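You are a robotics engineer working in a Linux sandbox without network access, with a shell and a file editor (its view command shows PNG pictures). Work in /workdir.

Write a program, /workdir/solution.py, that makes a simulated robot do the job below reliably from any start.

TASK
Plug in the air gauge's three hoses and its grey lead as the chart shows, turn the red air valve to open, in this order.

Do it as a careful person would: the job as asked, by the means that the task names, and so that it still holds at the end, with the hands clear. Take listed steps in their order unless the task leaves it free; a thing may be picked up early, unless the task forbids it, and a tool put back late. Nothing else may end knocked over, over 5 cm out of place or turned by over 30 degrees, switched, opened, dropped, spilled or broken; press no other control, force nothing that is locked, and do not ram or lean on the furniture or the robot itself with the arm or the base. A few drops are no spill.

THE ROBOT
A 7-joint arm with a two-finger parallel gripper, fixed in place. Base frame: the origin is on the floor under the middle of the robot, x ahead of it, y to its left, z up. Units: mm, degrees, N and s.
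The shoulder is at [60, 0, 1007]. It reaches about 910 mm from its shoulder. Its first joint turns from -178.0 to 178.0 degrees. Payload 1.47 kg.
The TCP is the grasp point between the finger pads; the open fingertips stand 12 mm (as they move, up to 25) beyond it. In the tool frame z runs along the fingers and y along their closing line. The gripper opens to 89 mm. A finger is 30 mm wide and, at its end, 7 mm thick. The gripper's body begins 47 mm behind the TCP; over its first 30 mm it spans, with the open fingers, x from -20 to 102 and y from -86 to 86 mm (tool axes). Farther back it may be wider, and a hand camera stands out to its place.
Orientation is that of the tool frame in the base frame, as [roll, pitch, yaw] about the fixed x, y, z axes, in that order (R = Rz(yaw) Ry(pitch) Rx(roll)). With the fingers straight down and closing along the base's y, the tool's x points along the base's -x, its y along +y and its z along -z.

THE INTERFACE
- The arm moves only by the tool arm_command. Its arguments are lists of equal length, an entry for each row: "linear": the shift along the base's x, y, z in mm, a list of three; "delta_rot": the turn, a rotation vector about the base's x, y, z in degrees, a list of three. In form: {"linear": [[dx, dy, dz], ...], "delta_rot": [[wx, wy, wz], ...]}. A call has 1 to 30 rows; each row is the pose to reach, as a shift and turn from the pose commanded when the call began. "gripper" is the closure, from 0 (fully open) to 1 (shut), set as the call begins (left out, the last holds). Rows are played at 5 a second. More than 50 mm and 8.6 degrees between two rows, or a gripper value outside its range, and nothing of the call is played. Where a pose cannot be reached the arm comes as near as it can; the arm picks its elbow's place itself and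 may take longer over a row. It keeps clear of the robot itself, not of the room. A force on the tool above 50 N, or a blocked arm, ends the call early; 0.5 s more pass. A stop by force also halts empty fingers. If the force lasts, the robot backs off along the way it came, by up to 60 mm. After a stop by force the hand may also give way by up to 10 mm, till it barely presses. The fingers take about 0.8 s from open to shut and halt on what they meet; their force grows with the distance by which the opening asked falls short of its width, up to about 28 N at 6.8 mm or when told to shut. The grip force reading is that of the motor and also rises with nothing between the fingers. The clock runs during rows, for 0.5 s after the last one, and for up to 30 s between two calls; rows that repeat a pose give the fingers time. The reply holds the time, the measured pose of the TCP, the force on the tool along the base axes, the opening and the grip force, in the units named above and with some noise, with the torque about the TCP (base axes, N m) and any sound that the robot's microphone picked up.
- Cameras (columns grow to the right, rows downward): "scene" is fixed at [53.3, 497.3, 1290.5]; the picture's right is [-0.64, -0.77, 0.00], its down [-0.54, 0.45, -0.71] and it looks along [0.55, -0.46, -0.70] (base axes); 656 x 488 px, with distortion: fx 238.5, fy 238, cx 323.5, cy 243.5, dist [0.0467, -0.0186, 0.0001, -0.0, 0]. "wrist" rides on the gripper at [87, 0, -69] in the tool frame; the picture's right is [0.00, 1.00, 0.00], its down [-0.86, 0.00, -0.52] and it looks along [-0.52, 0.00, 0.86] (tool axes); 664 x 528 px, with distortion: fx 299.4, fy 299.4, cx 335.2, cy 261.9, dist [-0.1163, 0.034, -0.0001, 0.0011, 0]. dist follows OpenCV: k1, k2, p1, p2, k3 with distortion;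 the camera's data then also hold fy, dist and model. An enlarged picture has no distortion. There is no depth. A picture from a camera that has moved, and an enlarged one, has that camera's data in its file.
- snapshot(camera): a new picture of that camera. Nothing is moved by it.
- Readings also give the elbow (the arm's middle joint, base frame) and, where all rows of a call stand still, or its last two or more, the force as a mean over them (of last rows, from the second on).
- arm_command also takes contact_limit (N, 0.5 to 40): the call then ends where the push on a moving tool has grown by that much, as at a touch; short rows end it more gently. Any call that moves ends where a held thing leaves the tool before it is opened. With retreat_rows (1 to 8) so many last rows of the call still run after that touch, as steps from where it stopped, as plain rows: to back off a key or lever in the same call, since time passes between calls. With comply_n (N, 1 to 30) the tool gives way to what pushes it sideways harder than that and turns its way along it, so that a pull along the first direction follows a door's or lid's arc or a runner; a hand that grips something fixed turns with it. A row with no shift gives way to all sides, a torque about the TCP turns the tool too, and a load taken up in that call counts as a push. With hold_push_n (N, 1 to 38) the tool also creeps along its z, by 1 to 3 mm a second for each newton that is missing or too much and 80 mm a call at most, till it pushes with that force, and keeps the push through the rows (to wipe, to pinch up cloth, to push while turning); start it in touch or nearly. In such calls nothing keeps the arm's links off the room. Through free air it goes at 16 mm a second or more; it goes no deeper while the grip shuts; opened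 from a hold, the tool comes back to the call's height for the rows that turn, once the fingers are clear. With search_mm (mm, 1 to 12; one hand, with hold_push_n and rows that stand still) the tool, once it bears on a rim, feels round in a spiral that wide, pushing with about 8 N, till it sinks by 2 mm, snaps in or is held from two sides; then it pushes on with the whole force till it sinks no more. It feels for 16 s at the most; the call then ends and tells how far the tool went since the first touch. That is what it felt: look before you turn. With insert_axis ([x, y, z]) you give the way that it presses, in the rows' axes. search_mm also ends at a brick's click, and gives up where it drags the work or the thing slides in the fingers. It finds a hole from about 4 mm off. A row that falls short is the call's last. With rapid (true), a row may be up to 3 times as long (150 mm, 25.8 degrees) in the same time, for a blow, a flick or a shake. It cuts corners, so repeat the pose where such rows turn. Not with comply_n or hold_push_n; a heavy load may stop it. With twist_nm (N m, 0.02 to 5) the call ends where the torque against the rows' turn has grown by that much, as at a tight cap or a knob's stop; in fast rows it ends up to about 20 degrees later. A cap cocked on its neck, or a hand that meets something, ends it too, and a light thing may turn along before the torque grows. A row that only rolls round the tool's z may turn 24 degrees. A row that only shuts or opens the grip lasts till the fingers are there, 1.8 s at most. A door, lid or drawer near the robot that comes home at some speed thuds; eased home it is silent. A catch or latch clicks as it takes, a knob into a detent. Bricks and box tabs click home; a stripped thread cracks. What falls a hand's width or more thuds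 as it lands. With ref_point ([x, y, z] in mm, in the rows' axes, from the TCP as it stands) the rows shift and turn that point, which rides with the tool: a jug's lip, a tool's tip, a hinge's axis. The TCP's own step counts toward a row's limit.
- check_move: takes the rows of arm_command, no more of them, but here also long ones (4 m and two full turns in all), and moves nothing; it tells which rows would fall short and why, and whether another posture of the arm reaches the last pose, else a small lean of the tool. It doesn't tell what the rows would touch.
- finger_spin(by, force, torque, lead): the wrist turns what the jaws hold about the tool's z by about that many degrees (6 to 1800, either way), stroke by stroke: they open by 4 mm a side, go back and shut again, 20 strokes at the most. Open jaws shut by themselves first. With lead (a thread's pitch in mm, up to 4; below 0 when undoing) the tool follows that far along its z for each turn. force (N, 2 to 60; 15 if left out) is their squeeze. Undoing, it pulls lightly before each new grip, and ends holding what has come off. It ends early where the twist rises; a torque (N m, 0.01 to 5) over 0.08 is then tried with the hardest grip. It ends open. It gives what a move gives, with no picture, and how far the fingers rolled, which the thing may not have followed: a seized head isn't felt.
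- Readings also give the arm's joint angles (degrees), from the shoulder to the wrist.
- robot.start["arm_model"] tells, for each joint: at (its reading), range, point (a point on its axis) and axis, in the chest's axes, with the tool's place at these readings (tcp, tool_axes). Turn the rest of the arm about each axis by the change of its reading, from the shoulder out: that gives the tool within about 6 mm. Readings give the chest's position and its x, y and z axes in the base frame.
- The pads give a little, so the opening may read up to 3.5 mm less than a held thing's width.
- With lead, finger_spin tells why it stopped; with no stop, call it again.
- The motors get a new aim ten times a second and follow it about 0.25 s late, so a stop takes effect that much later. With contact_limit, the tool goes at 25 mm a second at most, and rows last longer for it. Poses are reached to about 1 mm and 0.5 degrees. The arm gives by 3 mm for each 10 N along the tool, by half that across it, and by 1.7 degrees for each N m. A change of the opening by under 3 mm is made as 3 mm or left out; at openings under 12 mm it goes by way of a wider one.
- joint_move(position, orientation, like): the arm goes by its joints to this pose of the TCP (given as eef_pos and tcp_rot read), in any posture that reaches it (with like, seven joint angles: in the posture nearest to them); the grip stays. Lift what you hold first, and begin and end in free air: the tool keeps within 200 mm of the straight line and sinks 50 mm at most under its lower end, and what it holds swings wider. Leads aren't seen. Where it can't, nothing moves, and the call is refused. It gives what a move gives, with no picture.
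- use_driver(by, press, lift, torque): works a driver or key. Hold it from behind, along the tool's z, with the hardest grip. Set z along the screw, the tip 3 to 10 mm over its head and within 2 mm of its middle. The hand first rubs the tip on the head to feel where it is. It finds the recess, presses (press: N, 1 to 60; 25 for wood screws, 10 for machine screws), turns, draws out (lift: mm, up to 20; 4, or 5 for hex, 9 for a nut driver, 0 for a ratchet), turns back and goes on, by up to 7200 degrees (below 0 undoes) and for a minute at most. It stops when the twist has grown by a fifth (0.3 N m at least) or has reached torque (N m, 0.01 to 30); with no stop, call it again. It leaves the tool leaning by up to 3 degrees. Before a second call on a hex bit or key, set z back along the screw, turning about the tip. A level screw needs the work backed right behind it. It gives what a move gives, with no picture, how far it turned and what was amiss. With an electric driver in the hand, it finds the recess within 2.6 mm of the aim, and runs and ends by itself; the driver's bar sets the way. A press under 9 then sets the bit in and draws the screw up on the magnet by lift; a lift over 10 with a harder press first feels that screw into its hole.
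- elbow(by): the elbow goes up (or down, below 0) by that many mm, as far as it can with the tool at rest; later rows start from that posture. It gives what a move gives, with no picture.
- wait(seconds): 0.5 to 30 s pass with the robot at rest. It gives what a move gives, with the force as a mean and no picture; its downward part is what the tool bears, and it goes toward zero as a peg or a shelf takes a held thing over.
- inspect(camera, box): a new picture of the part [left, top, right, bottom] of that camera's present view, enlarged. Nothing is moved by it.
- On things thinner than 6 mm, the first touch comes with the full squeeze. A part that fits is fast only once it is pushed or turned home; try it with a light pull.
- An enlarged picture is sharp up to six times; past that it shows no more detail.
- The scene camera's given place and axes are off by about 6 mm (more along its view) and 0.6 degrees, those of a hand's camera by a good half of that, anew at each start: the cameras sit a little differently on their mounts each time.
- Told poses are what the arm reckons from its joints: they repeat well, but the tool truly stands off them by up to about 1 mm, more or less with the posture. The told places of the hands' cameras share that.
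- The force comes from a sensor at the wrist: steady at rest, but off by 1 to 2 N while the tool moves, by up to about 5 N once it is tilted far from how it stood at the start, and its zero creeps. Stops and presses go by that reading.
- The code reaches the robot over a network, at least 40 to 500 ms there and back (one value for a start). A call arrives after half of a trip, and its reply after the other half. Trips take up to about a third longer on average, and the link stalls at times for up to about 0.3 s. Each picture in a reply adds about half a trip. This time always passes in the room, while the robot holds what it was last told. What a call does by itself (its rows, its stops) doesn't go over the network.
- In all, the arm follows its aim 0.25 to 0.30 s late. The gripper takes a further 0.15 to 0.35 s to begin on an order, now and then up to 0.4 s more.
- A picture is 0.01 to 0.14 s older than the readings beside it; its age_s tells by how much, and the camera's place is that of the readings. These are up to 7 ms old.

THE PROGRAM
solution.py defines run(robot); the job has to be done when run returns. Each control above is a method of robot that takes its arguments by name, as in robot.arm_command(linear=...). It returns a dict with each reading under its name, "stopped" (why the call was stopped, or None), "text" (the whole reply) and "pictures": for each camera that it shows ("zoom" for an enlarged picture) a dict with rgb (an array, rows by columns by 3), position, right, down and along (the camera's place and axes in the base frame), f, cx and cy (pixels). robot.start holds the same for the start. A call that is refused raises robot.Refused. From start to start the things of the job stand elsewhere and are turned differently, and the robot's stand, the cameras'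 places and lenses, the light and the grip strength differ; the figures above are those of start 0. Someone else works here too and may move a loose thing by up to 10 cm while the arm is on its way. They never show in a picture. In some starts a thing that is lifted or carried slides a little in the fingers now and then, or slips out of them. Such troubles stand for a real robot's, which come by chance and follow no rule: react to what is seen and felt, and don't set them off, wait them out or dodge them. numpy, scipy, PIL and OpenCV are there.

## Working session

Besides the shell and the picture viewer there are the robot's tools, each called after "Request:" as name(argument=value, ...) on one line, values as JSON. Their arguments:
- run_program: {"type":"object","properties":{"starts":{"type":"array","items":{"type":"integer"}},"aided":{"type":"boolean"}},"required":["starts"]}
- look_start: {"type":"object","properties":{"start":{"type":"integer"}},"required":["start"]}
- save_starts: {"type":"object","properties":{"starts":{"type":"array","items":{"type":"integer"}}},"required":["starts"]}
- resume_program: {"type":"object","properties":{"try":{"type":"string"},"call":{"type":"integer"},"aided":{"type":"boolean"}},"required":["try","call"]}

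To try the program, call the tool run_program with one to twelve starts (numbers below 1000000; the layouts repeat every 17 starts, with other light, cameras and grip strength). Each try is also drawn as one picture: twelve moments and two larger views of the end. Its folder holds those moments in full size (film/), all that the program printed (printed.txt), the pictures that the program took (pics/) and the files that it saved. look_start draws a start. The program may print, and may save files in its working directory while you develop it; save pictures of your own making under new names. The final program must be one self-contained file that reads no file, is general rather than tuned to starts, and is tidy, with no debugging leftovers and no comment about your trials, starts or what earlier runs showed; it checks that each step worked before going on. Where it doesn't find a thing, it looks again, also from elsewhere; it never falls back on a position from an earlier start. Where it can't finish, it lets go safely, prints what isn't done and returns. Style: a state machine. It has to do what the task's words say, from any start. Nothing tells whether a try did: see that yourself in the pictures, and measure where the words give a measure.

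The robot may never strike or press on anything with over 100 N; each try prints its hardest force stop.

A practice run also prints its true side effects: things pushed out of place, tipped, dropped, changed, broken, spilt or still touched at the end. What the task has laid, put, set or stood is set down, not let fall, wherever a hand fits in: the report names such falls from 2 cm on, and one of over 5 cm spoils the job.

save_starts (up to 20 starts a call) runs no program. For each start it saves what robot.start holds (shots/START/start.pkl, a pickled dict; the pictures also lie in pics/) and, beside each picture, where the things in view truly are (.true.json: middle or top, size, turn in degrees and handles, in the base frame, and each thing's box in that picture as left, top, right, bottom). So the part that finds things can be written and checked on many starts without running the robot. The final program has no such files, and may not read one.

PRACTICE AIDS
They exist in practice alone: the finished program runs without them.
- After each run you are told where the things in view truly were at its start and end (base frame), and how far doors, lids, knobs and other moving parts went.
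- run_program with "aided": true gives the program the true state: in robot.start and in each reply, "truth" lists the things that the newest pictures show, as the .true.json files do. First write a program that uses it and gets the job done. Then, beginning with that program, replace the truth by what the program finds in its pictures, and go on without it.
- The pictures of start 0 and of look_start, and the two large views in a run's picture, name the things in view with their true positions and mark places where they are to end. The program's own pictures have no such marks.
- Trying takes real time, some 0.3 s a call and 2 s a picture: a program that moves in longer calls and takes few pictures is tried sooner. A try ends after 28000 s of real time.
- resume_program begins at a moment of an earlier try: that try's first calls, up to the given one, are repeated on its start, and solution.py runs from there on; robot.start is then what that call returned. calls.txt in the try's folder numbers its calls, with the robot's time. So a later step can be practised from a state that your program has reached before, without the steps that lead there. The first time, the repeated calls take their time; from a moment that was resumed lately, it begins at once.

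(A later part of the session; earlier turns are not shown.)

View /tmp/m_scene0.png

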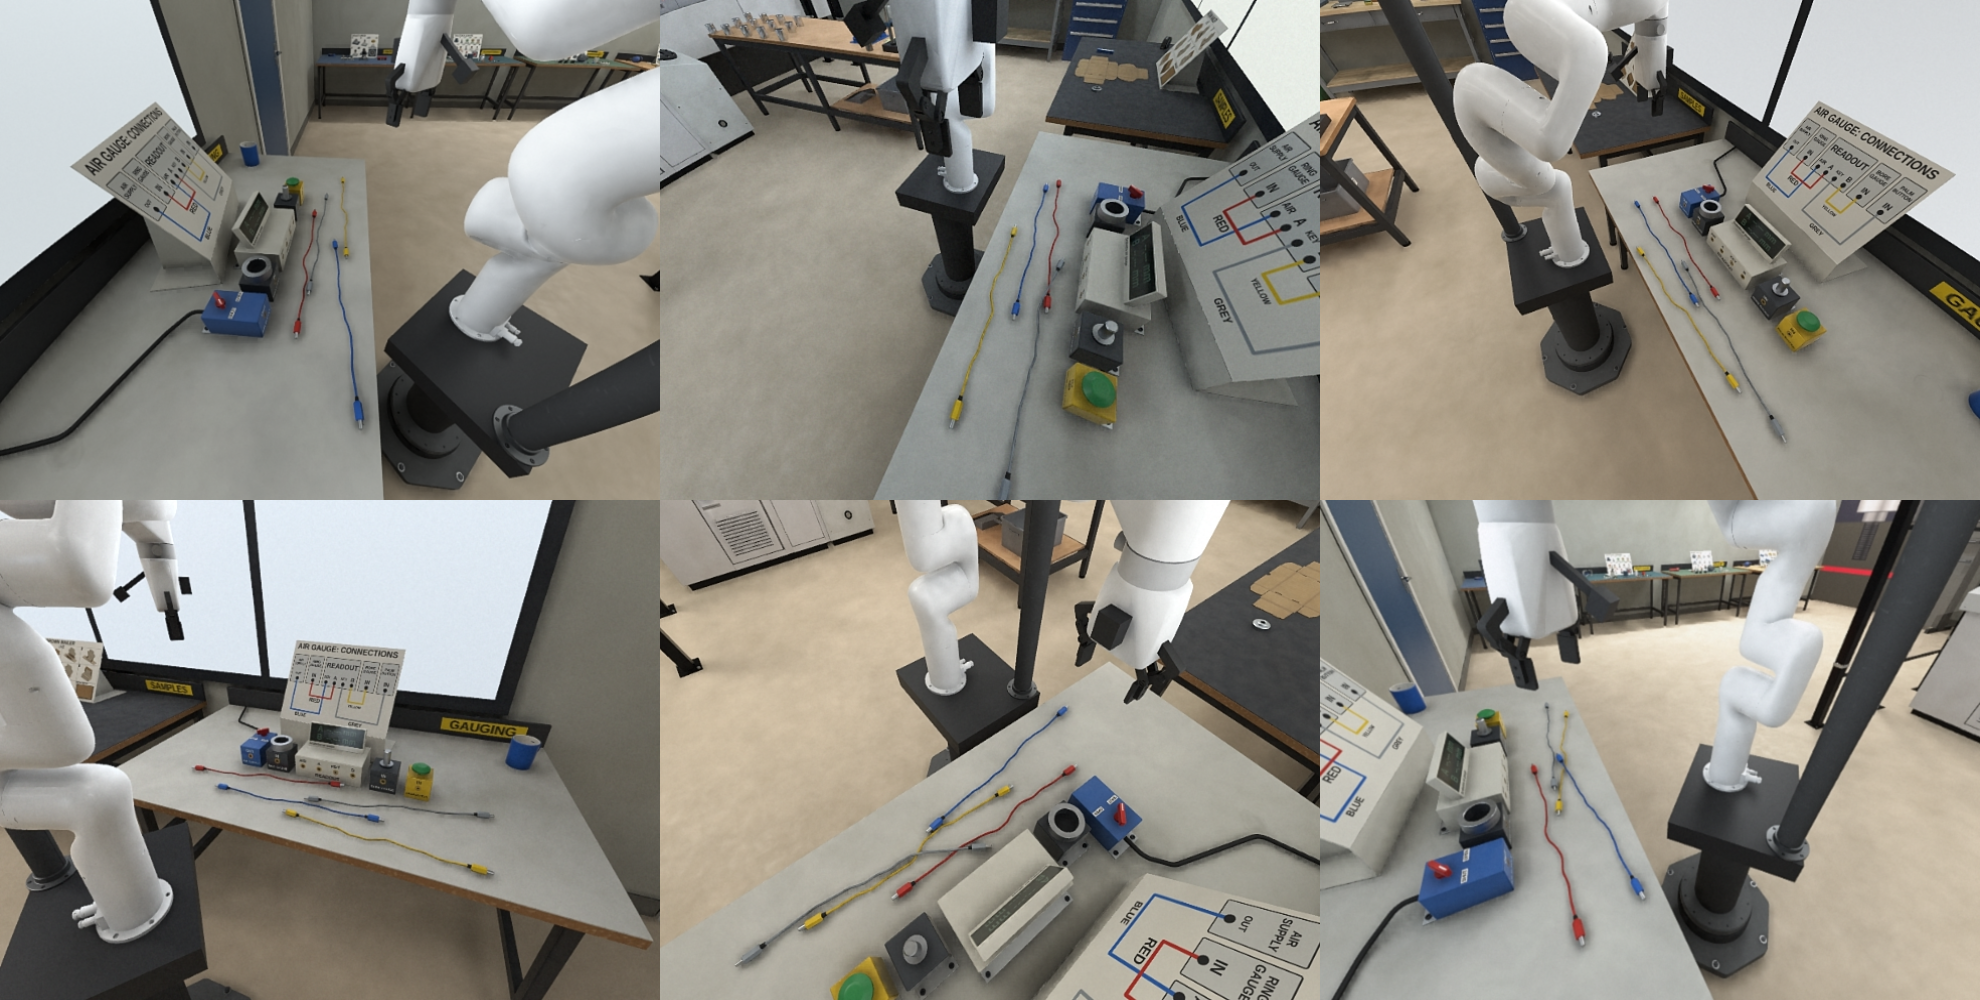

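View /tmp/m_wrist0.png

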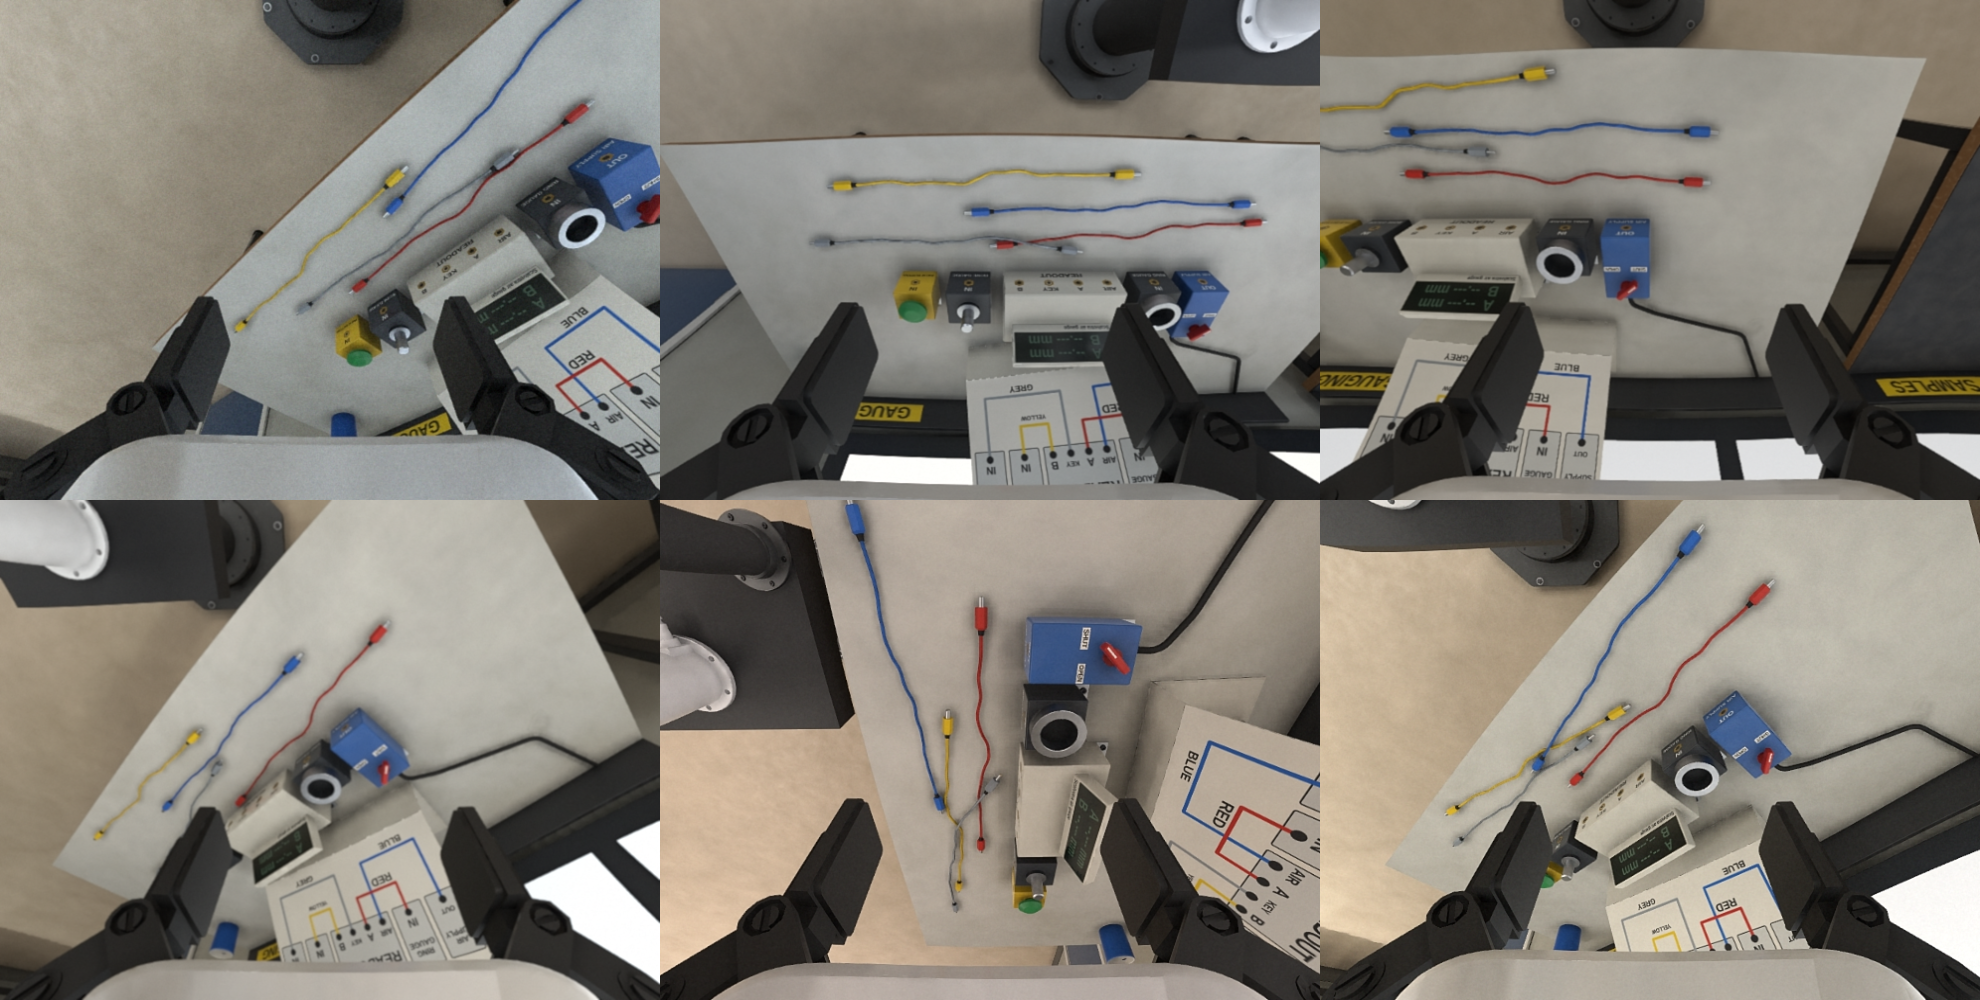

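View /tmp/m_scene1.png

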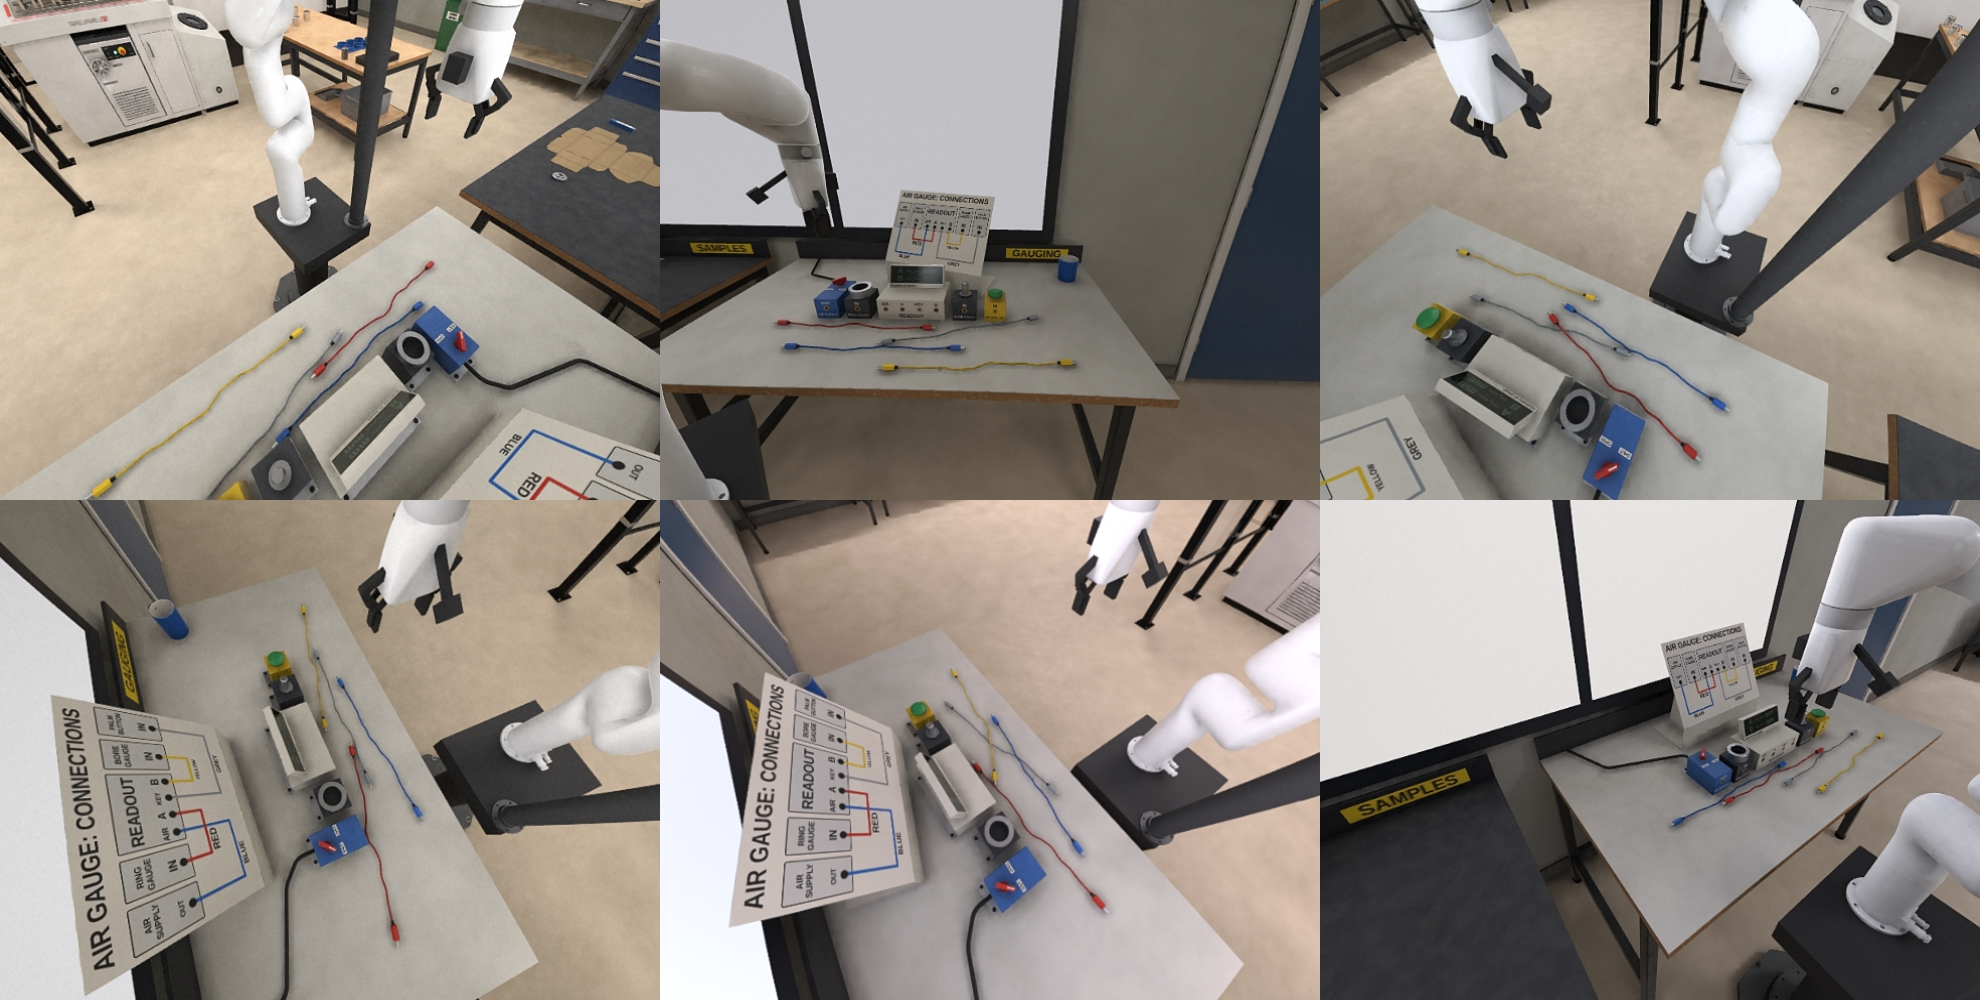

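View /tmp/m_wrist1.png

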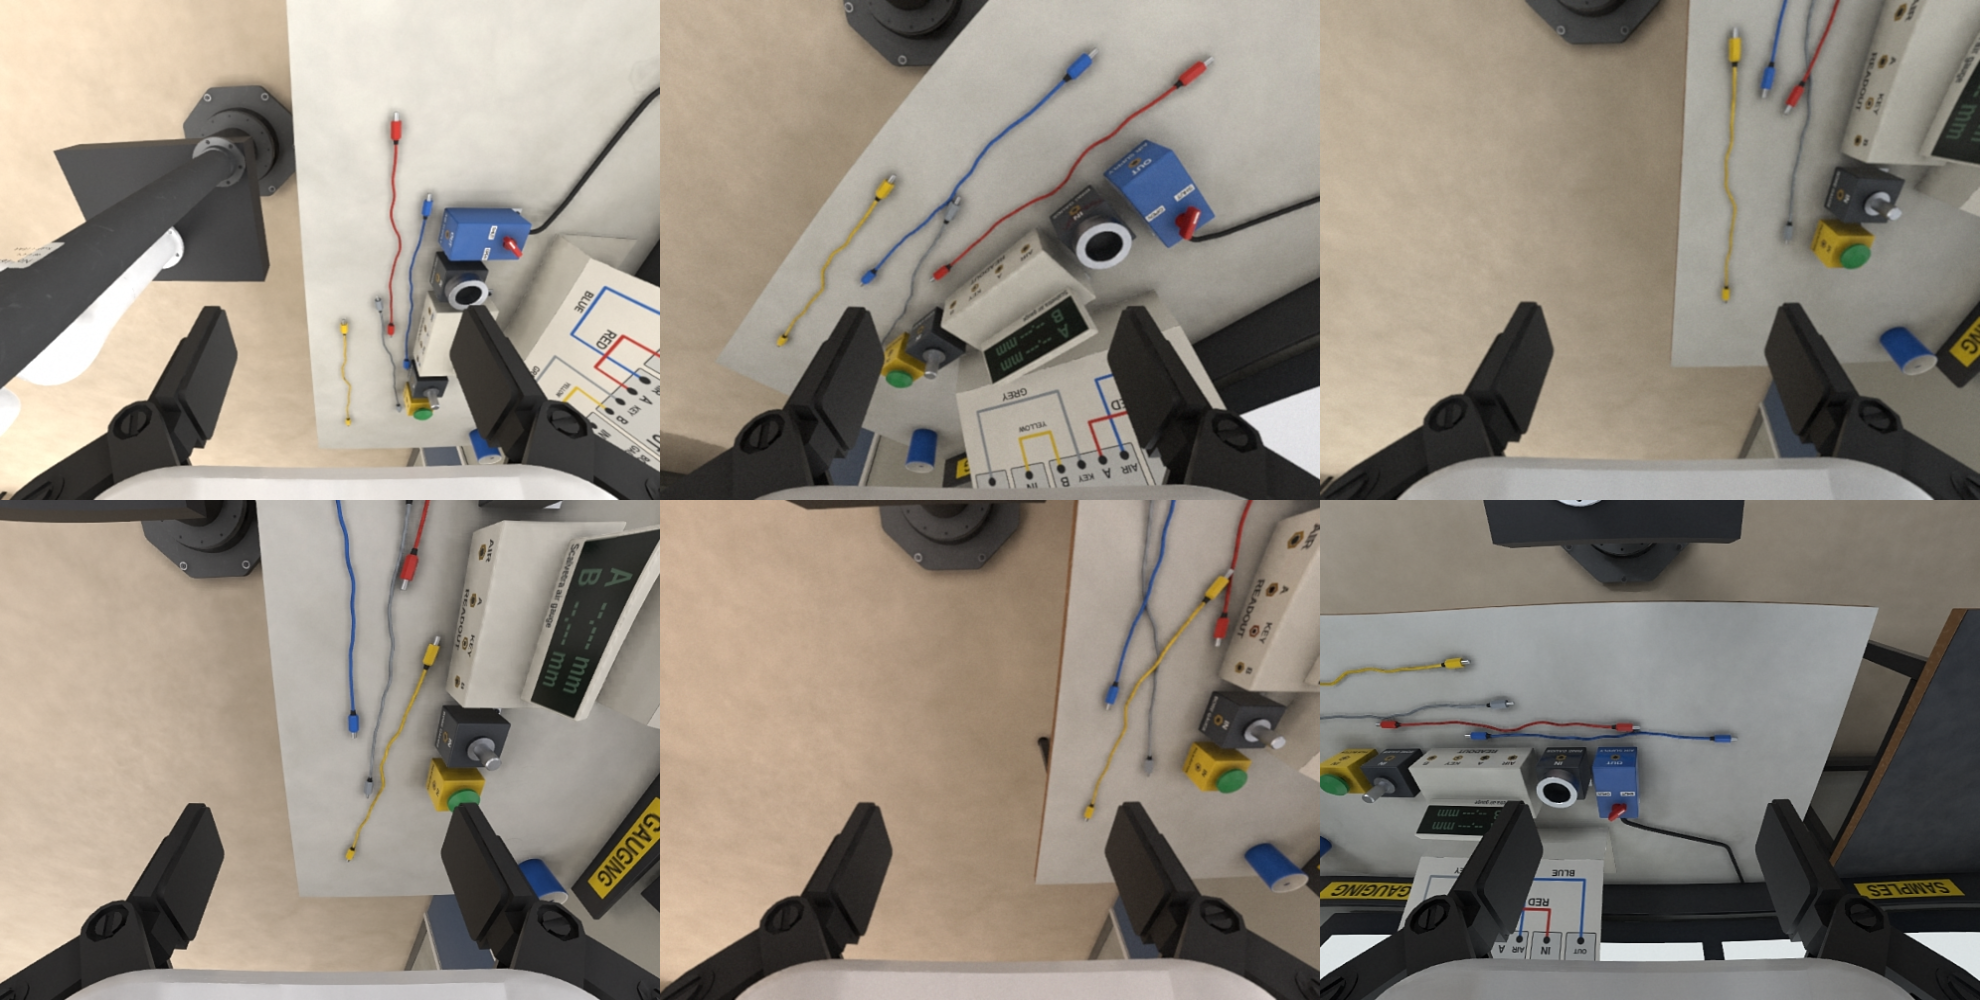

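View /tmp/m_scene2.png

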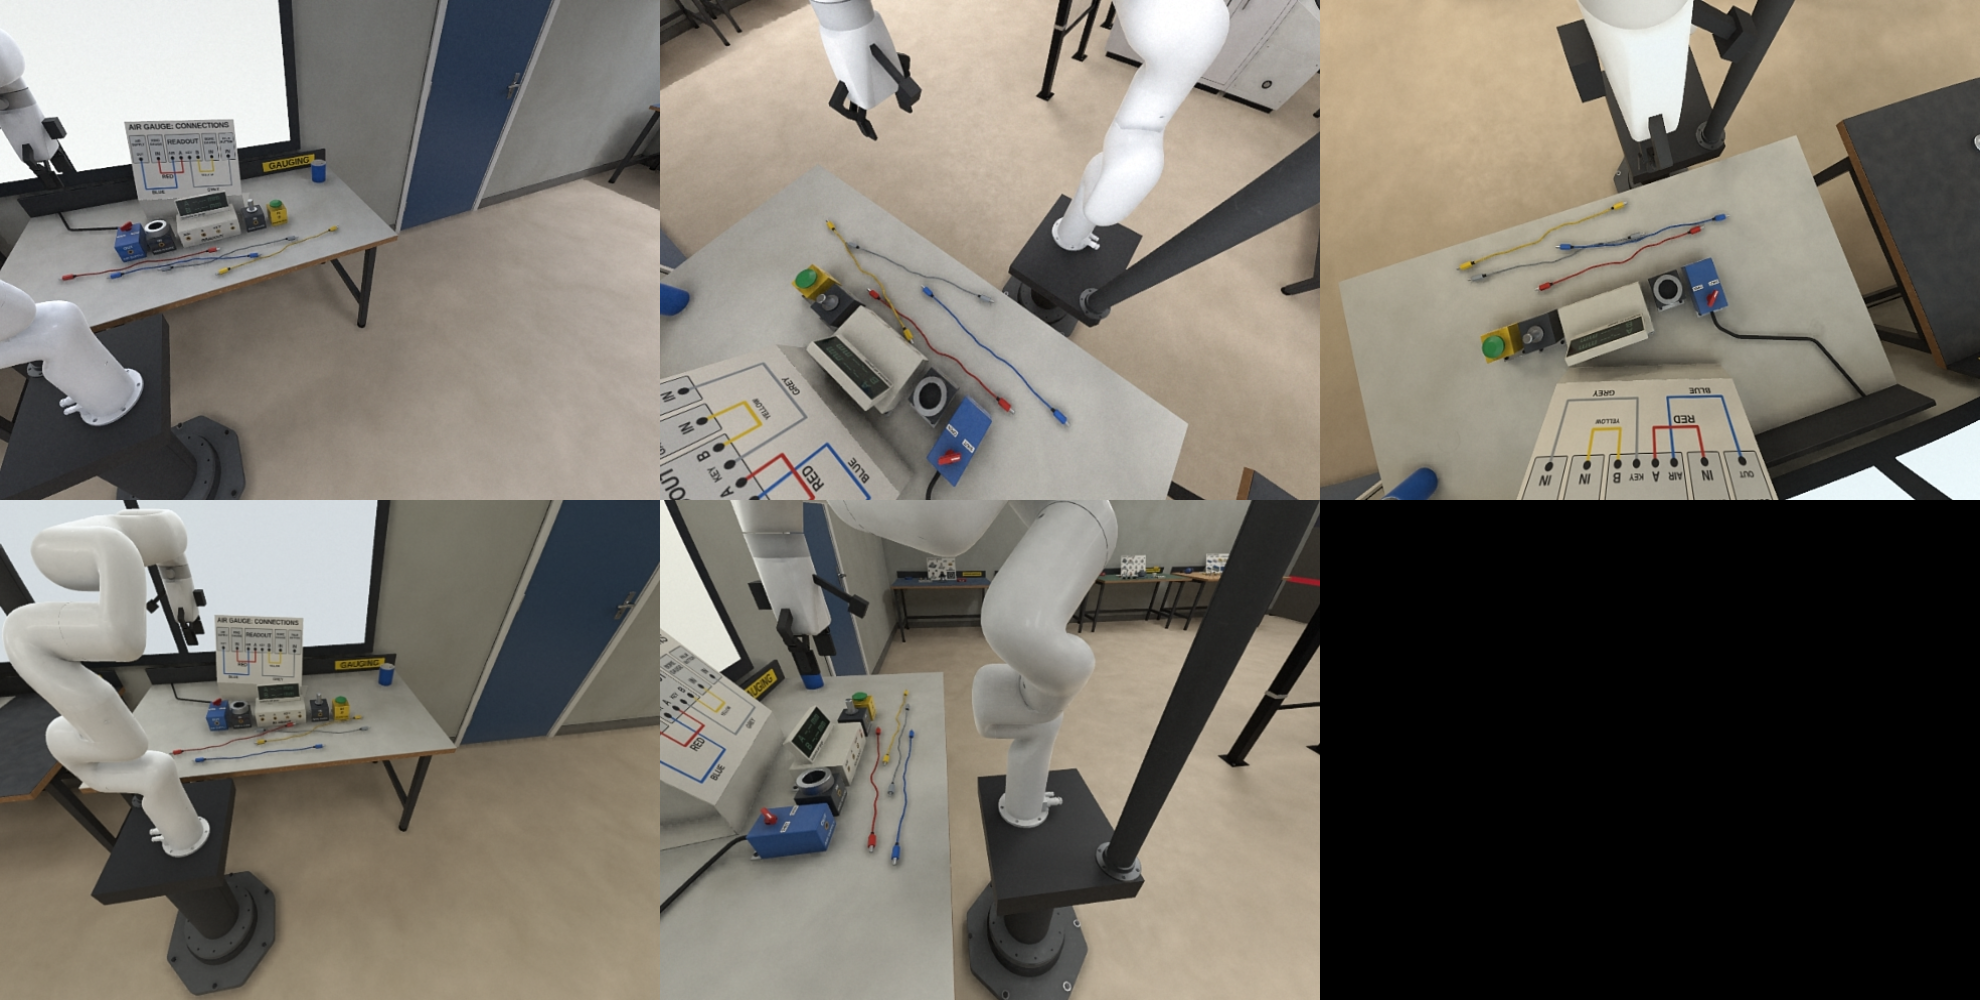

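View /tmp/m_wrist2.png

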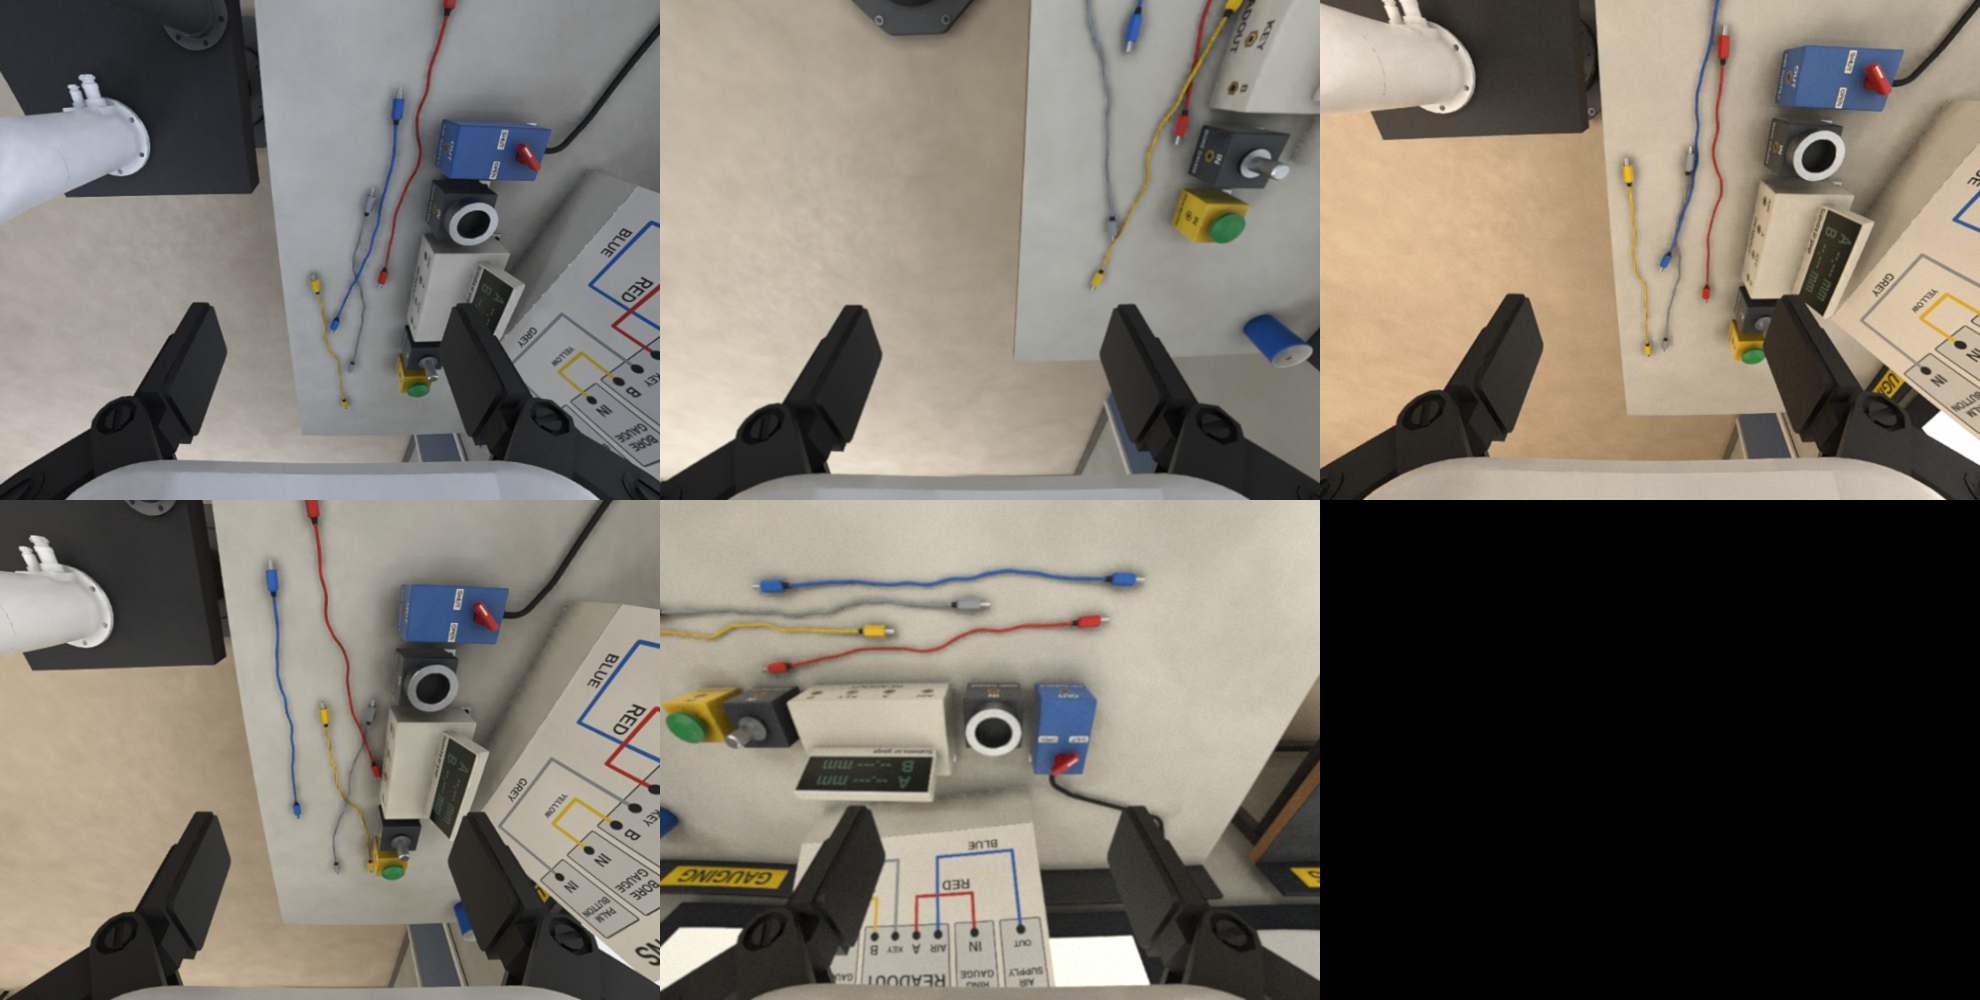

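```bash
cd /workdir; python3 -c "
import json,pickle,numpy as np
for i in range(17):
    s=pickle.load(open(f'shots/{i}/start.pkl','rb'))
    th={}
    for c in ['scene','wrist']:
        for t in json.load(open(f'shots/{i}/pics/000_{c}.true.json'))['things']:
            th[(t['name'],tuple(t['centre']))]=t
    print(i,s['eef_pos'],s['tcp_rot'],s['joint angles'],s['chest position'],s['arm_model']['point'][0], 'wf',s['pictures']['wrist']['f'],'sf',s['pictures']['scene']['f'])
    print('   ',' '.join(f\"{k[0][0]}{[int(x) for x in k[1]]}\" for k in th if 'plug' in k[0] or 'valve' in k[0]))
"
```

```text
0 [381.1, 0.2, 1134.8] [180.0, 0.1, -180.0] [-79.6, -52.2, 42.0, 113.1, 33.7, 107.4, 140.6] [0.0, 0.0, 1007.1] [60.0, 0.0, 0.0] wf 299.4 sf 238.5
    b[105, 375, 747] b[485, 102, 747] r[320, 369, 747] r[663, 51, 747] y[431, 101, 747] y[783, -207, 747] g[398, 273, 747] g[726, -61, 747] r[450, 486, 825]
1 [258.0, -379.9, 1148.8] [179.9, 0.0, -180.0] [-60.5, -7.5, -1.8, 95.2, -0.2, 92.4, 117.7] [-0.0, -0.2, 1007.2] [60.0, 0.0, 0.0] wf 299.4 sf 238.5
    b[359, 63, 747] b[381, -405, 747] r[397, 103, 747] r[449, -362, 747] y[309, -166, 747] y[329, -634, 747] g[460, -239, 748] g[445, -704, 747] r[612, 26, 825]
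2 [380.6, 70.7, 1142.1] [180.0, 0.0, 180.0] [69.2, -37.2, -35.8, 112.4, -20.9, 98.6, -144.0] [0.0, -0.1, 1006.9] [60.0, 0.0, 0.0] wf 299.4 sf 265.3
    b[364, 139, 747] b[355, -329, 747] r[445, 135, 747] r[425, -333, 747] y[280, -92, 747] y[327, -558, 747] g[391, -204, 747] g[361, -671, 747] r[612, 26, 825]
3 [237.2, 397.2, 1178.0] [180.0, 0.0, 179.9] [65.1, -4.5, 0.8, 87.0, 0.1, 97.5, -114.0] [-0.2, 0.1, 1007.1] [60.0, 0.0, 0.0] wf 299.4 sf 301.1
    b[271, 328, 747] b[611, 7, 747] r[219, 470, 747] r[591, 187, 747] y[417, 123, 747] y[728, -227, 747] g[495, 153, 747] g[884, -107, 747] r[450, 486, 825]
4 [28.2, 469.4, 1100.8] [-179.9, 0.0, 179.9] [93.4, -1.1, 0.5, 96.2, 0.0, 85.0, -86.0] [-0.1, 0.0, 1006.9] [60.0, 0.0, 0.0] wf 299.4 sf 315.1
    b[-134, 308, 747] b[330, 368, 747] r[-14, 455, 747] r[454, 444, 747] y[153, 399, 747] y[618, 385, 747] g[280, 470, 748] g[726, 367, 747] r[24, 612, 825]
5 [314.6, 339.4, 1146.0] [-180.0, 0.0, -180.0] [52.7, -8.5, 0.4, 96.7, 0.1, 91.8, -126.9] [-0.2, 0.0, 1007.0] [60.0, 0.0, 0.0] wf 299.4 sf 278.3
    b[168, 390, 747] b[547, 114, 747] r[234, 494, 747] r[585, 185, 747] y[432, 279, 747] y[682, -117, 747] g[495, 214, 747] g[794, -146, 747] r[485, 522, 825]
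6 [-132.7, 368.5, 1169.1] [180.0, 0.0, 180.0] [116.2, -8.9, 1.3, 93.1, 0.2, 95.7, -62.6] [0.2, -0.0, 1007.0] [60.0, 0.0, 0.0] wf 299.4 sf 261.7
    b[-17, 531, 747] b[450, 552, 747] r[-156, 462, 747] r[311, 497, 747] y[299, 386, 747] y[767, 406, 747] g[223, 461, 747] g[681, 560, 747] r[24, 662, 825]
7 [373.5, 234.3, 1094.1] [-180.0, -0.1, -180.0] [45.6, -16.8, -7.4, 113.1, -2.1, 83.7, -141.2] [-0.1, -0.2, 1007.0] [60.0, 0.0, 0.0] wf 299.4 sf 266.2
    b[265, 340, 747] b[599, 12, 747] r[268, 484, 747] r[589, 143, 747] y[428, 76, 747] y[782, -230, 747] g[466, 172, 747] g[877, -51, 747] r[450, 486, 825]
8 [450.0, 206.0, 1164.7] [-179.9, 0.0, 180.0] [28.3, -4.1, -0.3, 88.9, -0.1, 95.3, -152.1] [0.1, 0.1, 1007.1] [60.0, 0.0, 0.0] wf 299.4 sf 238.5
    b[-113, 412, 747] b[353, 370, 747] r[-78, 524, 747] r[377, 414, 748] y[311, 316, 747] y[777, 359, 747] g[154, 410, 747] g[619, 458, 747] r[74, 612, 825]
9 [342.9, 390.8, 1109.3] [-180.0, 0.0, 180.0] [51.8, 1.5, 2.3, 91.8, 0.0, 86.7, -125.9] [-0.1, -0.2, 1006.9] [60.0, 0.0, 0.0] wf 299.4 sf 238.5
    b[2, 394, 747] b[469, 424, 747] r[-219, 587, 747] r[238, 488, 747] y[348, 533, 747] y[805, 428, 747] g[139, 482, 747] g[606, 456, 747] r[24, 662, 825]
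10 [364.1, 144.0, 1133.8] [180.0, 0.0, 179.9] [69.3, -31.5, -29.9, 113.5, -15.1, 94.3, -138.0] [-0.2, -0.1, 1007.0] [60.0, 0.0, 0.0] wf 299.4 sf 238.5
    b[-19, 390, 747] b[446, 336, 747] r[-134, 435, 747] r[331, 487, 747] y[271, 460, 747] y[717, 342, 747] g[140, 337, 747] g[595, 439, 747] r[24, 612, 825]
11 [306.8, 91.9, 1158.1] [-180.0, 0.0, -180.0] [64.0, -43.6, -23.1, 117.1, -16.2, 103.5, -137.1] [0.1, 0.1, 1007.0] [60.0, 0.0, 0.0] wf 299.4 sf 311.8
    b[495, 226, 747] b[484, -242, 747] r[469, 45, 747] r[455, -423, 747] y[337, -237, 747] y[375, -703, 747] g[417, -178, 747] g[446, -645, 747] r[612, 26, 825]
12 [77.9, 352.7, 1142.4] [-180.0, 0.0, -180.0] [85.7, -22.2, 1.0, 109.9, 0.4, 92.3, -93.3] [-0.0, 0.1, 1006.8] [60.0, 0.0, 0.0] wf 299.4 sf 282.2
    b[21, 446, 747] b[479, 357, 747] r[-123, 501, 747] r[342, 450, 747] y[358, 318, 747] y[821, 388, 747] g[176, 414, 747] g[640, 399, 747] r[74, 612, 825]
13 [471.6, 250.5, 1128.6] [-180.0, 0.0, 179.9] [22.1, 2.2, 9.5, 87.9, -0.4, 90.0, -148.3] [-0.1, -0.1, 1007.3] [60.0, 0.0, 0.0] wf 299.4 sf 238.5
    b[-148, 469, 747] b[319, 431, 747] r[-27, 528, 747] r[440, 529, 747] y[277, 553, 748] y[733, 451, 747] g[162, 346, 747] g[617, 458, 747] r[24, 662, 825]
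14 [170.1, 328.6, 1166.7] [-180.0, 0.0, 180.0] [71.6, -22.0, -0.1, 105.6, 0.0, 96.4, -108.5] [0.1, -0.1, 1007.1] [60.0, 0.0, 0.0] wf 299.4 sf 238.5
    b[-46, 415, 747] b[416, 355, 748] r[35, 427, 747] r[503, 445, 747] y[228, 288, 747] y[695, 319, 747] g[207, 388, 747] g[674, 361, 747] r[74, 612, 825]
15 [128.6, 417.9, 1167.2] [-180.0, 0.0, -180.0] [79.6, -7.5, 1.0, 92.0, 0.1, 95.5, -99.4] [-0.1, 0.1, 1007.0] [60.0, 0.0, 0.0] wf 299.4 sf 263.7
    b[30, 326, 747] b[497, 335, 747] r[-66, 386, 747] r[387, 501, 748] y[256, 399, 747] y[705, 512, 747] g[252, 482, 747] g[714, 424, 747] r[74, 612, 825]
16 [456.4, -73.2, 1111.4] [180.0, 0.0, -179.9] [-99.1, -43.2, 57.6, 105.1, 35.8, 99.5, 136.6] [0.2, 0.0, 1006.9] [60.0, 0.0, 0.0] wf 299.4 sf 283.0
    b[365, 95, 747] b[367, -373, 747] r[421, 58, 747] r[483, -406, 747] y[433, -237, 747] g[400, -104, 747] g[396, -572, 747] r[612, 26, 825]
```

```bash
cd /workdir; mkdir -p dev; cat > dev/base0.py <<'EOF'
import numpy as np, cv2, math, pickle
from scipy.spatial.transform import Rotation as Rot
def rotm(r): return Rot.from_euler('xyz', r, degrees=True).as_matrix()
def tool(yaw, pitch=0):
    # tool -x along heading yaw; pitch>0: fingers lean toward heading
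    return (Rot.from_euler('z', yaw, degrees=True)*Rot.from_euler('y', -pitch, degrees=True)).as_matrix()@np.diag([-1.,1,-1])
class A:
    def __init__(s, robot): s.r=robot; s.last=robot.start
    @property
    def p(s): return np.array(s.last['eef_pos'],float)
    @property
    def R(s): return rotm(s.last['tcp_rot'])
    def go(s,p,R=None,step=40,**k):
        R=s.R if R is None else R
        d=np.array(p)-s.p; w=Rot.from_matrix(R@s.R.T).as_rotvec(degrees=True)
        n=int(max(1,np.ceil(np.linalg.norm(d)/step),np.ceil(np.linalg.norm(w)/8)))
        n=min(n,30)
        s.last=s.r.arm_command(linear=[(d*(i+1)/n).tolist() for i in range(n)],delta_rot=[(w*(i+1)/n).tolist() for i in range(n)],**k)
        print('go',np.round(p,1),'->',s.last['text'].replace('\n',' | '), list(s.last.get('pictures',{})))
        return s.last
EOF
cat dev/base0.py > solution.py; cat >> solution.py <<'EOF'
def run(robot):
    a=A(robot)
    print(robot.start.keys())
    a.go([400,-190,950],tool(0))
    r=robot.snapshot(camera='wrist'); print(r['text'], r.keys())
    a.go([420,-170,830],tool(0,15))
    r=robot.snapshot(camera='wrist')
    r=robot.inspect(camera='wrist',box=[200,150,460,360]); print(r['text'], {k:(v if k!='rgb' else v.shape) for k,v in r['pictures']['zoom'].items()})
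    a.go([420,0,830],tool(0,15))
    r=robot.snapshot(camera='wrist')
    r=robot.inspect(camera='wrist',box=[200,150,460,360])
    a.go([420,-380,830],tool(0,15))
    r=robot.snapshot(camera='wrist')
    r=robot.inspect(camera='wrist',box=[200,150,460,360])
    a.go([450,-250,830],tool(45,0))
    a.go([455,-245,800],tool(90,0))
    r=robot.snapshot(camera='wrist')
    r=robot.inspect(camera='wrist',box=[250,220,420,360])
    a.go([455,-245,900],tool(90,0))
    a.go([590,26,920],tool(0,0))
    r=robot.snapshot(camera='wrist')
    print(robot.check_move(linear=[[0,0,50],[300,0,50]],delta_rot=[[0,0,0],[0,0,0]]))
EOF
```

```text
(no output)
```

Request:
run_program(starts=[1], aided=true)

```text
start 1: the program ran to its end; ended at 22 s after 19 calls; force stops 0; side effects: none; picture: runs/002_start1/film.png
truly, at the start (base frame, mm): blue hose middle [370.0, -171.0, 743.0]; blue hose plug middle [359.0, 63.0, 747.0], turned 3.0 degrees; blue hose plug middle [381.0, -405.0, 747.0], turned 3.0 degrees; red hose middle [424.0, -129.0, 743.0]; red hose plug middle [397.0, 103.0, 747.0], turned 6.0 degrees; red hose plug middle [449.0, -362.0, 747.0], turned 6.0 degrees; yellow hose middle [319.0, -400.0, 743.0]; yellow hose plug middle [309.0, -166.0, 747.0], turned 2.0 degrees; yellow hose plug middle [329.0, -634.0, 747.0], turned 2.0 degrees; grey lead middle [443.0, -470.0, 745.0]; grey lead plug middle [460.0, -239.0, 748.0], turned -12.0 degrees; grey lead plug middle [445.0, -704.0, 747.0], turned 1.0 degrees; red air valve middle [612.0, 26.0, 825.0], turned to 0.0 degrees (shut 0.0, open 90.0)
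truly, at the end (base frame, mm): blue hose middle [370.0, -171.0, 743.0]; blue hose plug middle [359.0, 63.0, 747.0], turned 3.0 degrees; blue hose plug middle [381.0, -405.0, 747.0], turned 3.0 degrees; red hose middle [424.0, -129.0, 743.0]; red hose plug middle [397.0, 103.0, 747.0], turned 6.0 degrees; red hose plug middle [449.0, -362.0, 747.0], turned 6.0 degrees; yellow hose middle [319.0, -400.0, 743.0]; yellow hose plug middle [309.0, -166.0, 747.0], turned 2.0 degrees; yellow hose plug middle [329.0, -634.0, 747.0], turned 2.0 degrees; grey lead middle [443.0, -470.0, 745.0]; grey lead plug middle [460.0, -239.0, 748.0], turned -12.0 degrees; grey lead plug middle [445.0, -704.0, 747.0], turned 1.0 degrees; red air valve middle [612.0, 26.0, 825.0], turned to 0.0 degrees (shut 0.0, open 90.0); connection chart middle [802.0, -215.0, 918.0], turned -78.0 degrees
truly, parts that move: red air valve turns from 0 (shut) to 90 (open) degrees: 0 at the start, 0 to 0 on the way, 0 at the end
42.0 mm and 0.0 degrees; no clear posture reaches the last pose from here)', 'would fall short': 'row 2 (row 2: joint 7 at its end (1 is at the shoulder); short by 142.0 mm and 0.0 degrees; no clear posture reaches the last pose from here)', 'truth': [{'name': 'blue hose', 'centre': [370.0, -171.0, 743.0], 'corners': [[360.0, 39.0, 747.0], [380.0, -381.0, 747.0], [380.0, -381.0, 747.0], [360.0, 39.0, 747.0]], 'top_z': 747.0}, {'name': 'blue hose plug', 'centre': [359.0, 63.0, 747.0], 'size': [17.0, 14.0, 52.0], 'yaw': 3.0, 'tilt': 90, 'foot_top_z': [740.0, 754.0]}, {'name': 'blue hose plug', 'centre': [381.0, -405.0, 747.0], 'size': [17.0, 14.0, 52.0], 'yaw': 3.0, 'tilt': 90, 'foot_top_z': [740.0, 754.0]}, {'name': 'red hose', 'centre': [424.0, -129.0, 743.0], 'corners': [[400.0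, 80.0, 747.0], [446.0, -338.0, 747.0], [446.0, -338.0, 747.0], [400.0, 80.0, 747.0]], 'top_z': 747.0}, {'name': 'red hose plug', 'centre': [397.0, 103.0, 747.0], 'size': [17.0, 14.0, 52.0], 'yaw': 6.0, 'tilt': 90, 'foot_top_z': [740.0, 754.0]}, {'name': 'red hose plug', 'centre': [449.0, -362.0, 747.0], 'size': [17.0, 14.0, 52.0], 'yaw': 6.0, 'tilt': 90, 'foot_top_z': [740.0, 754.0]}, {'name': 'yellow hose', 'centre': [319.0, -400.0, 743.0], 'corners': [[310.0, -190.0, 747.0], [328.0, -610.0, 747.0], [328.0, -610.0, 747.0], [310.0, -190.0, 747.0]], 'top_z': 747.0}, {'name': 'yellow hose plug', 'centre': [309.0, -166.0, 747.0], 'size': [17.0, 14.0, 52.0], 'yaw': 2.0, 'tilt': 90, 'foot_top_z': [740.0, 754.0]}, {'name': 'yellow hose plug', 'centre': [329.0, -634.0, 747.0], 'size': [17.0, 14.0, 52.0], 'yaw': 2.0, 'tilt': 90, 'foot_top_z': [740.0, 754.0]}, {'name': 'grey lead', 'centre': [443.0, -470.0, 745.0], 'corners': [[455.0, -262.0, 750.0], [445.0, -680.0, 747.0], [445.0, -680.0, 747.0], [455.0, -262.0, 750.0]], 'top_z': 750.0}, {'name': 'grey lead plug', 'centre': [460.0, -239.0, 748.0], 'size': [17.0, 14.0, 52.0], 'yaw': -12.0, 'tilt': 85, 'foot_top_z': [739.0, 757.0]}, {'name': 'grey lead plug', 'centre': [445.0, -704.0, 747.0], 'size': [17.0, 14.0, 52.0], 'yaw': 1.0, 'tilt': 90, 'foot_top_z': [740.0, 754.0]}, {'name': 'red air valve', 'centre': [612.0, 26.0, 825.0], 'handles': [[613.0, 25.0, 829.0]], 'moves': 'turns', 'axis': [0.0, 0.0, 1.0], 'pivot': [613.0, 25.0, 813.0], 'now': 0.0, 'shut_open': [0.0, 90.0]}, {'name': 'connection chart', 'centre': [802.0, -215.0, 918.0], 'size': [420.0, 190.0, 355.0], 'yaw': -78.0, 'tilt': 0, 'foot_top_z': [740.0, 1095.0]}], 'pictures': {}}
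```

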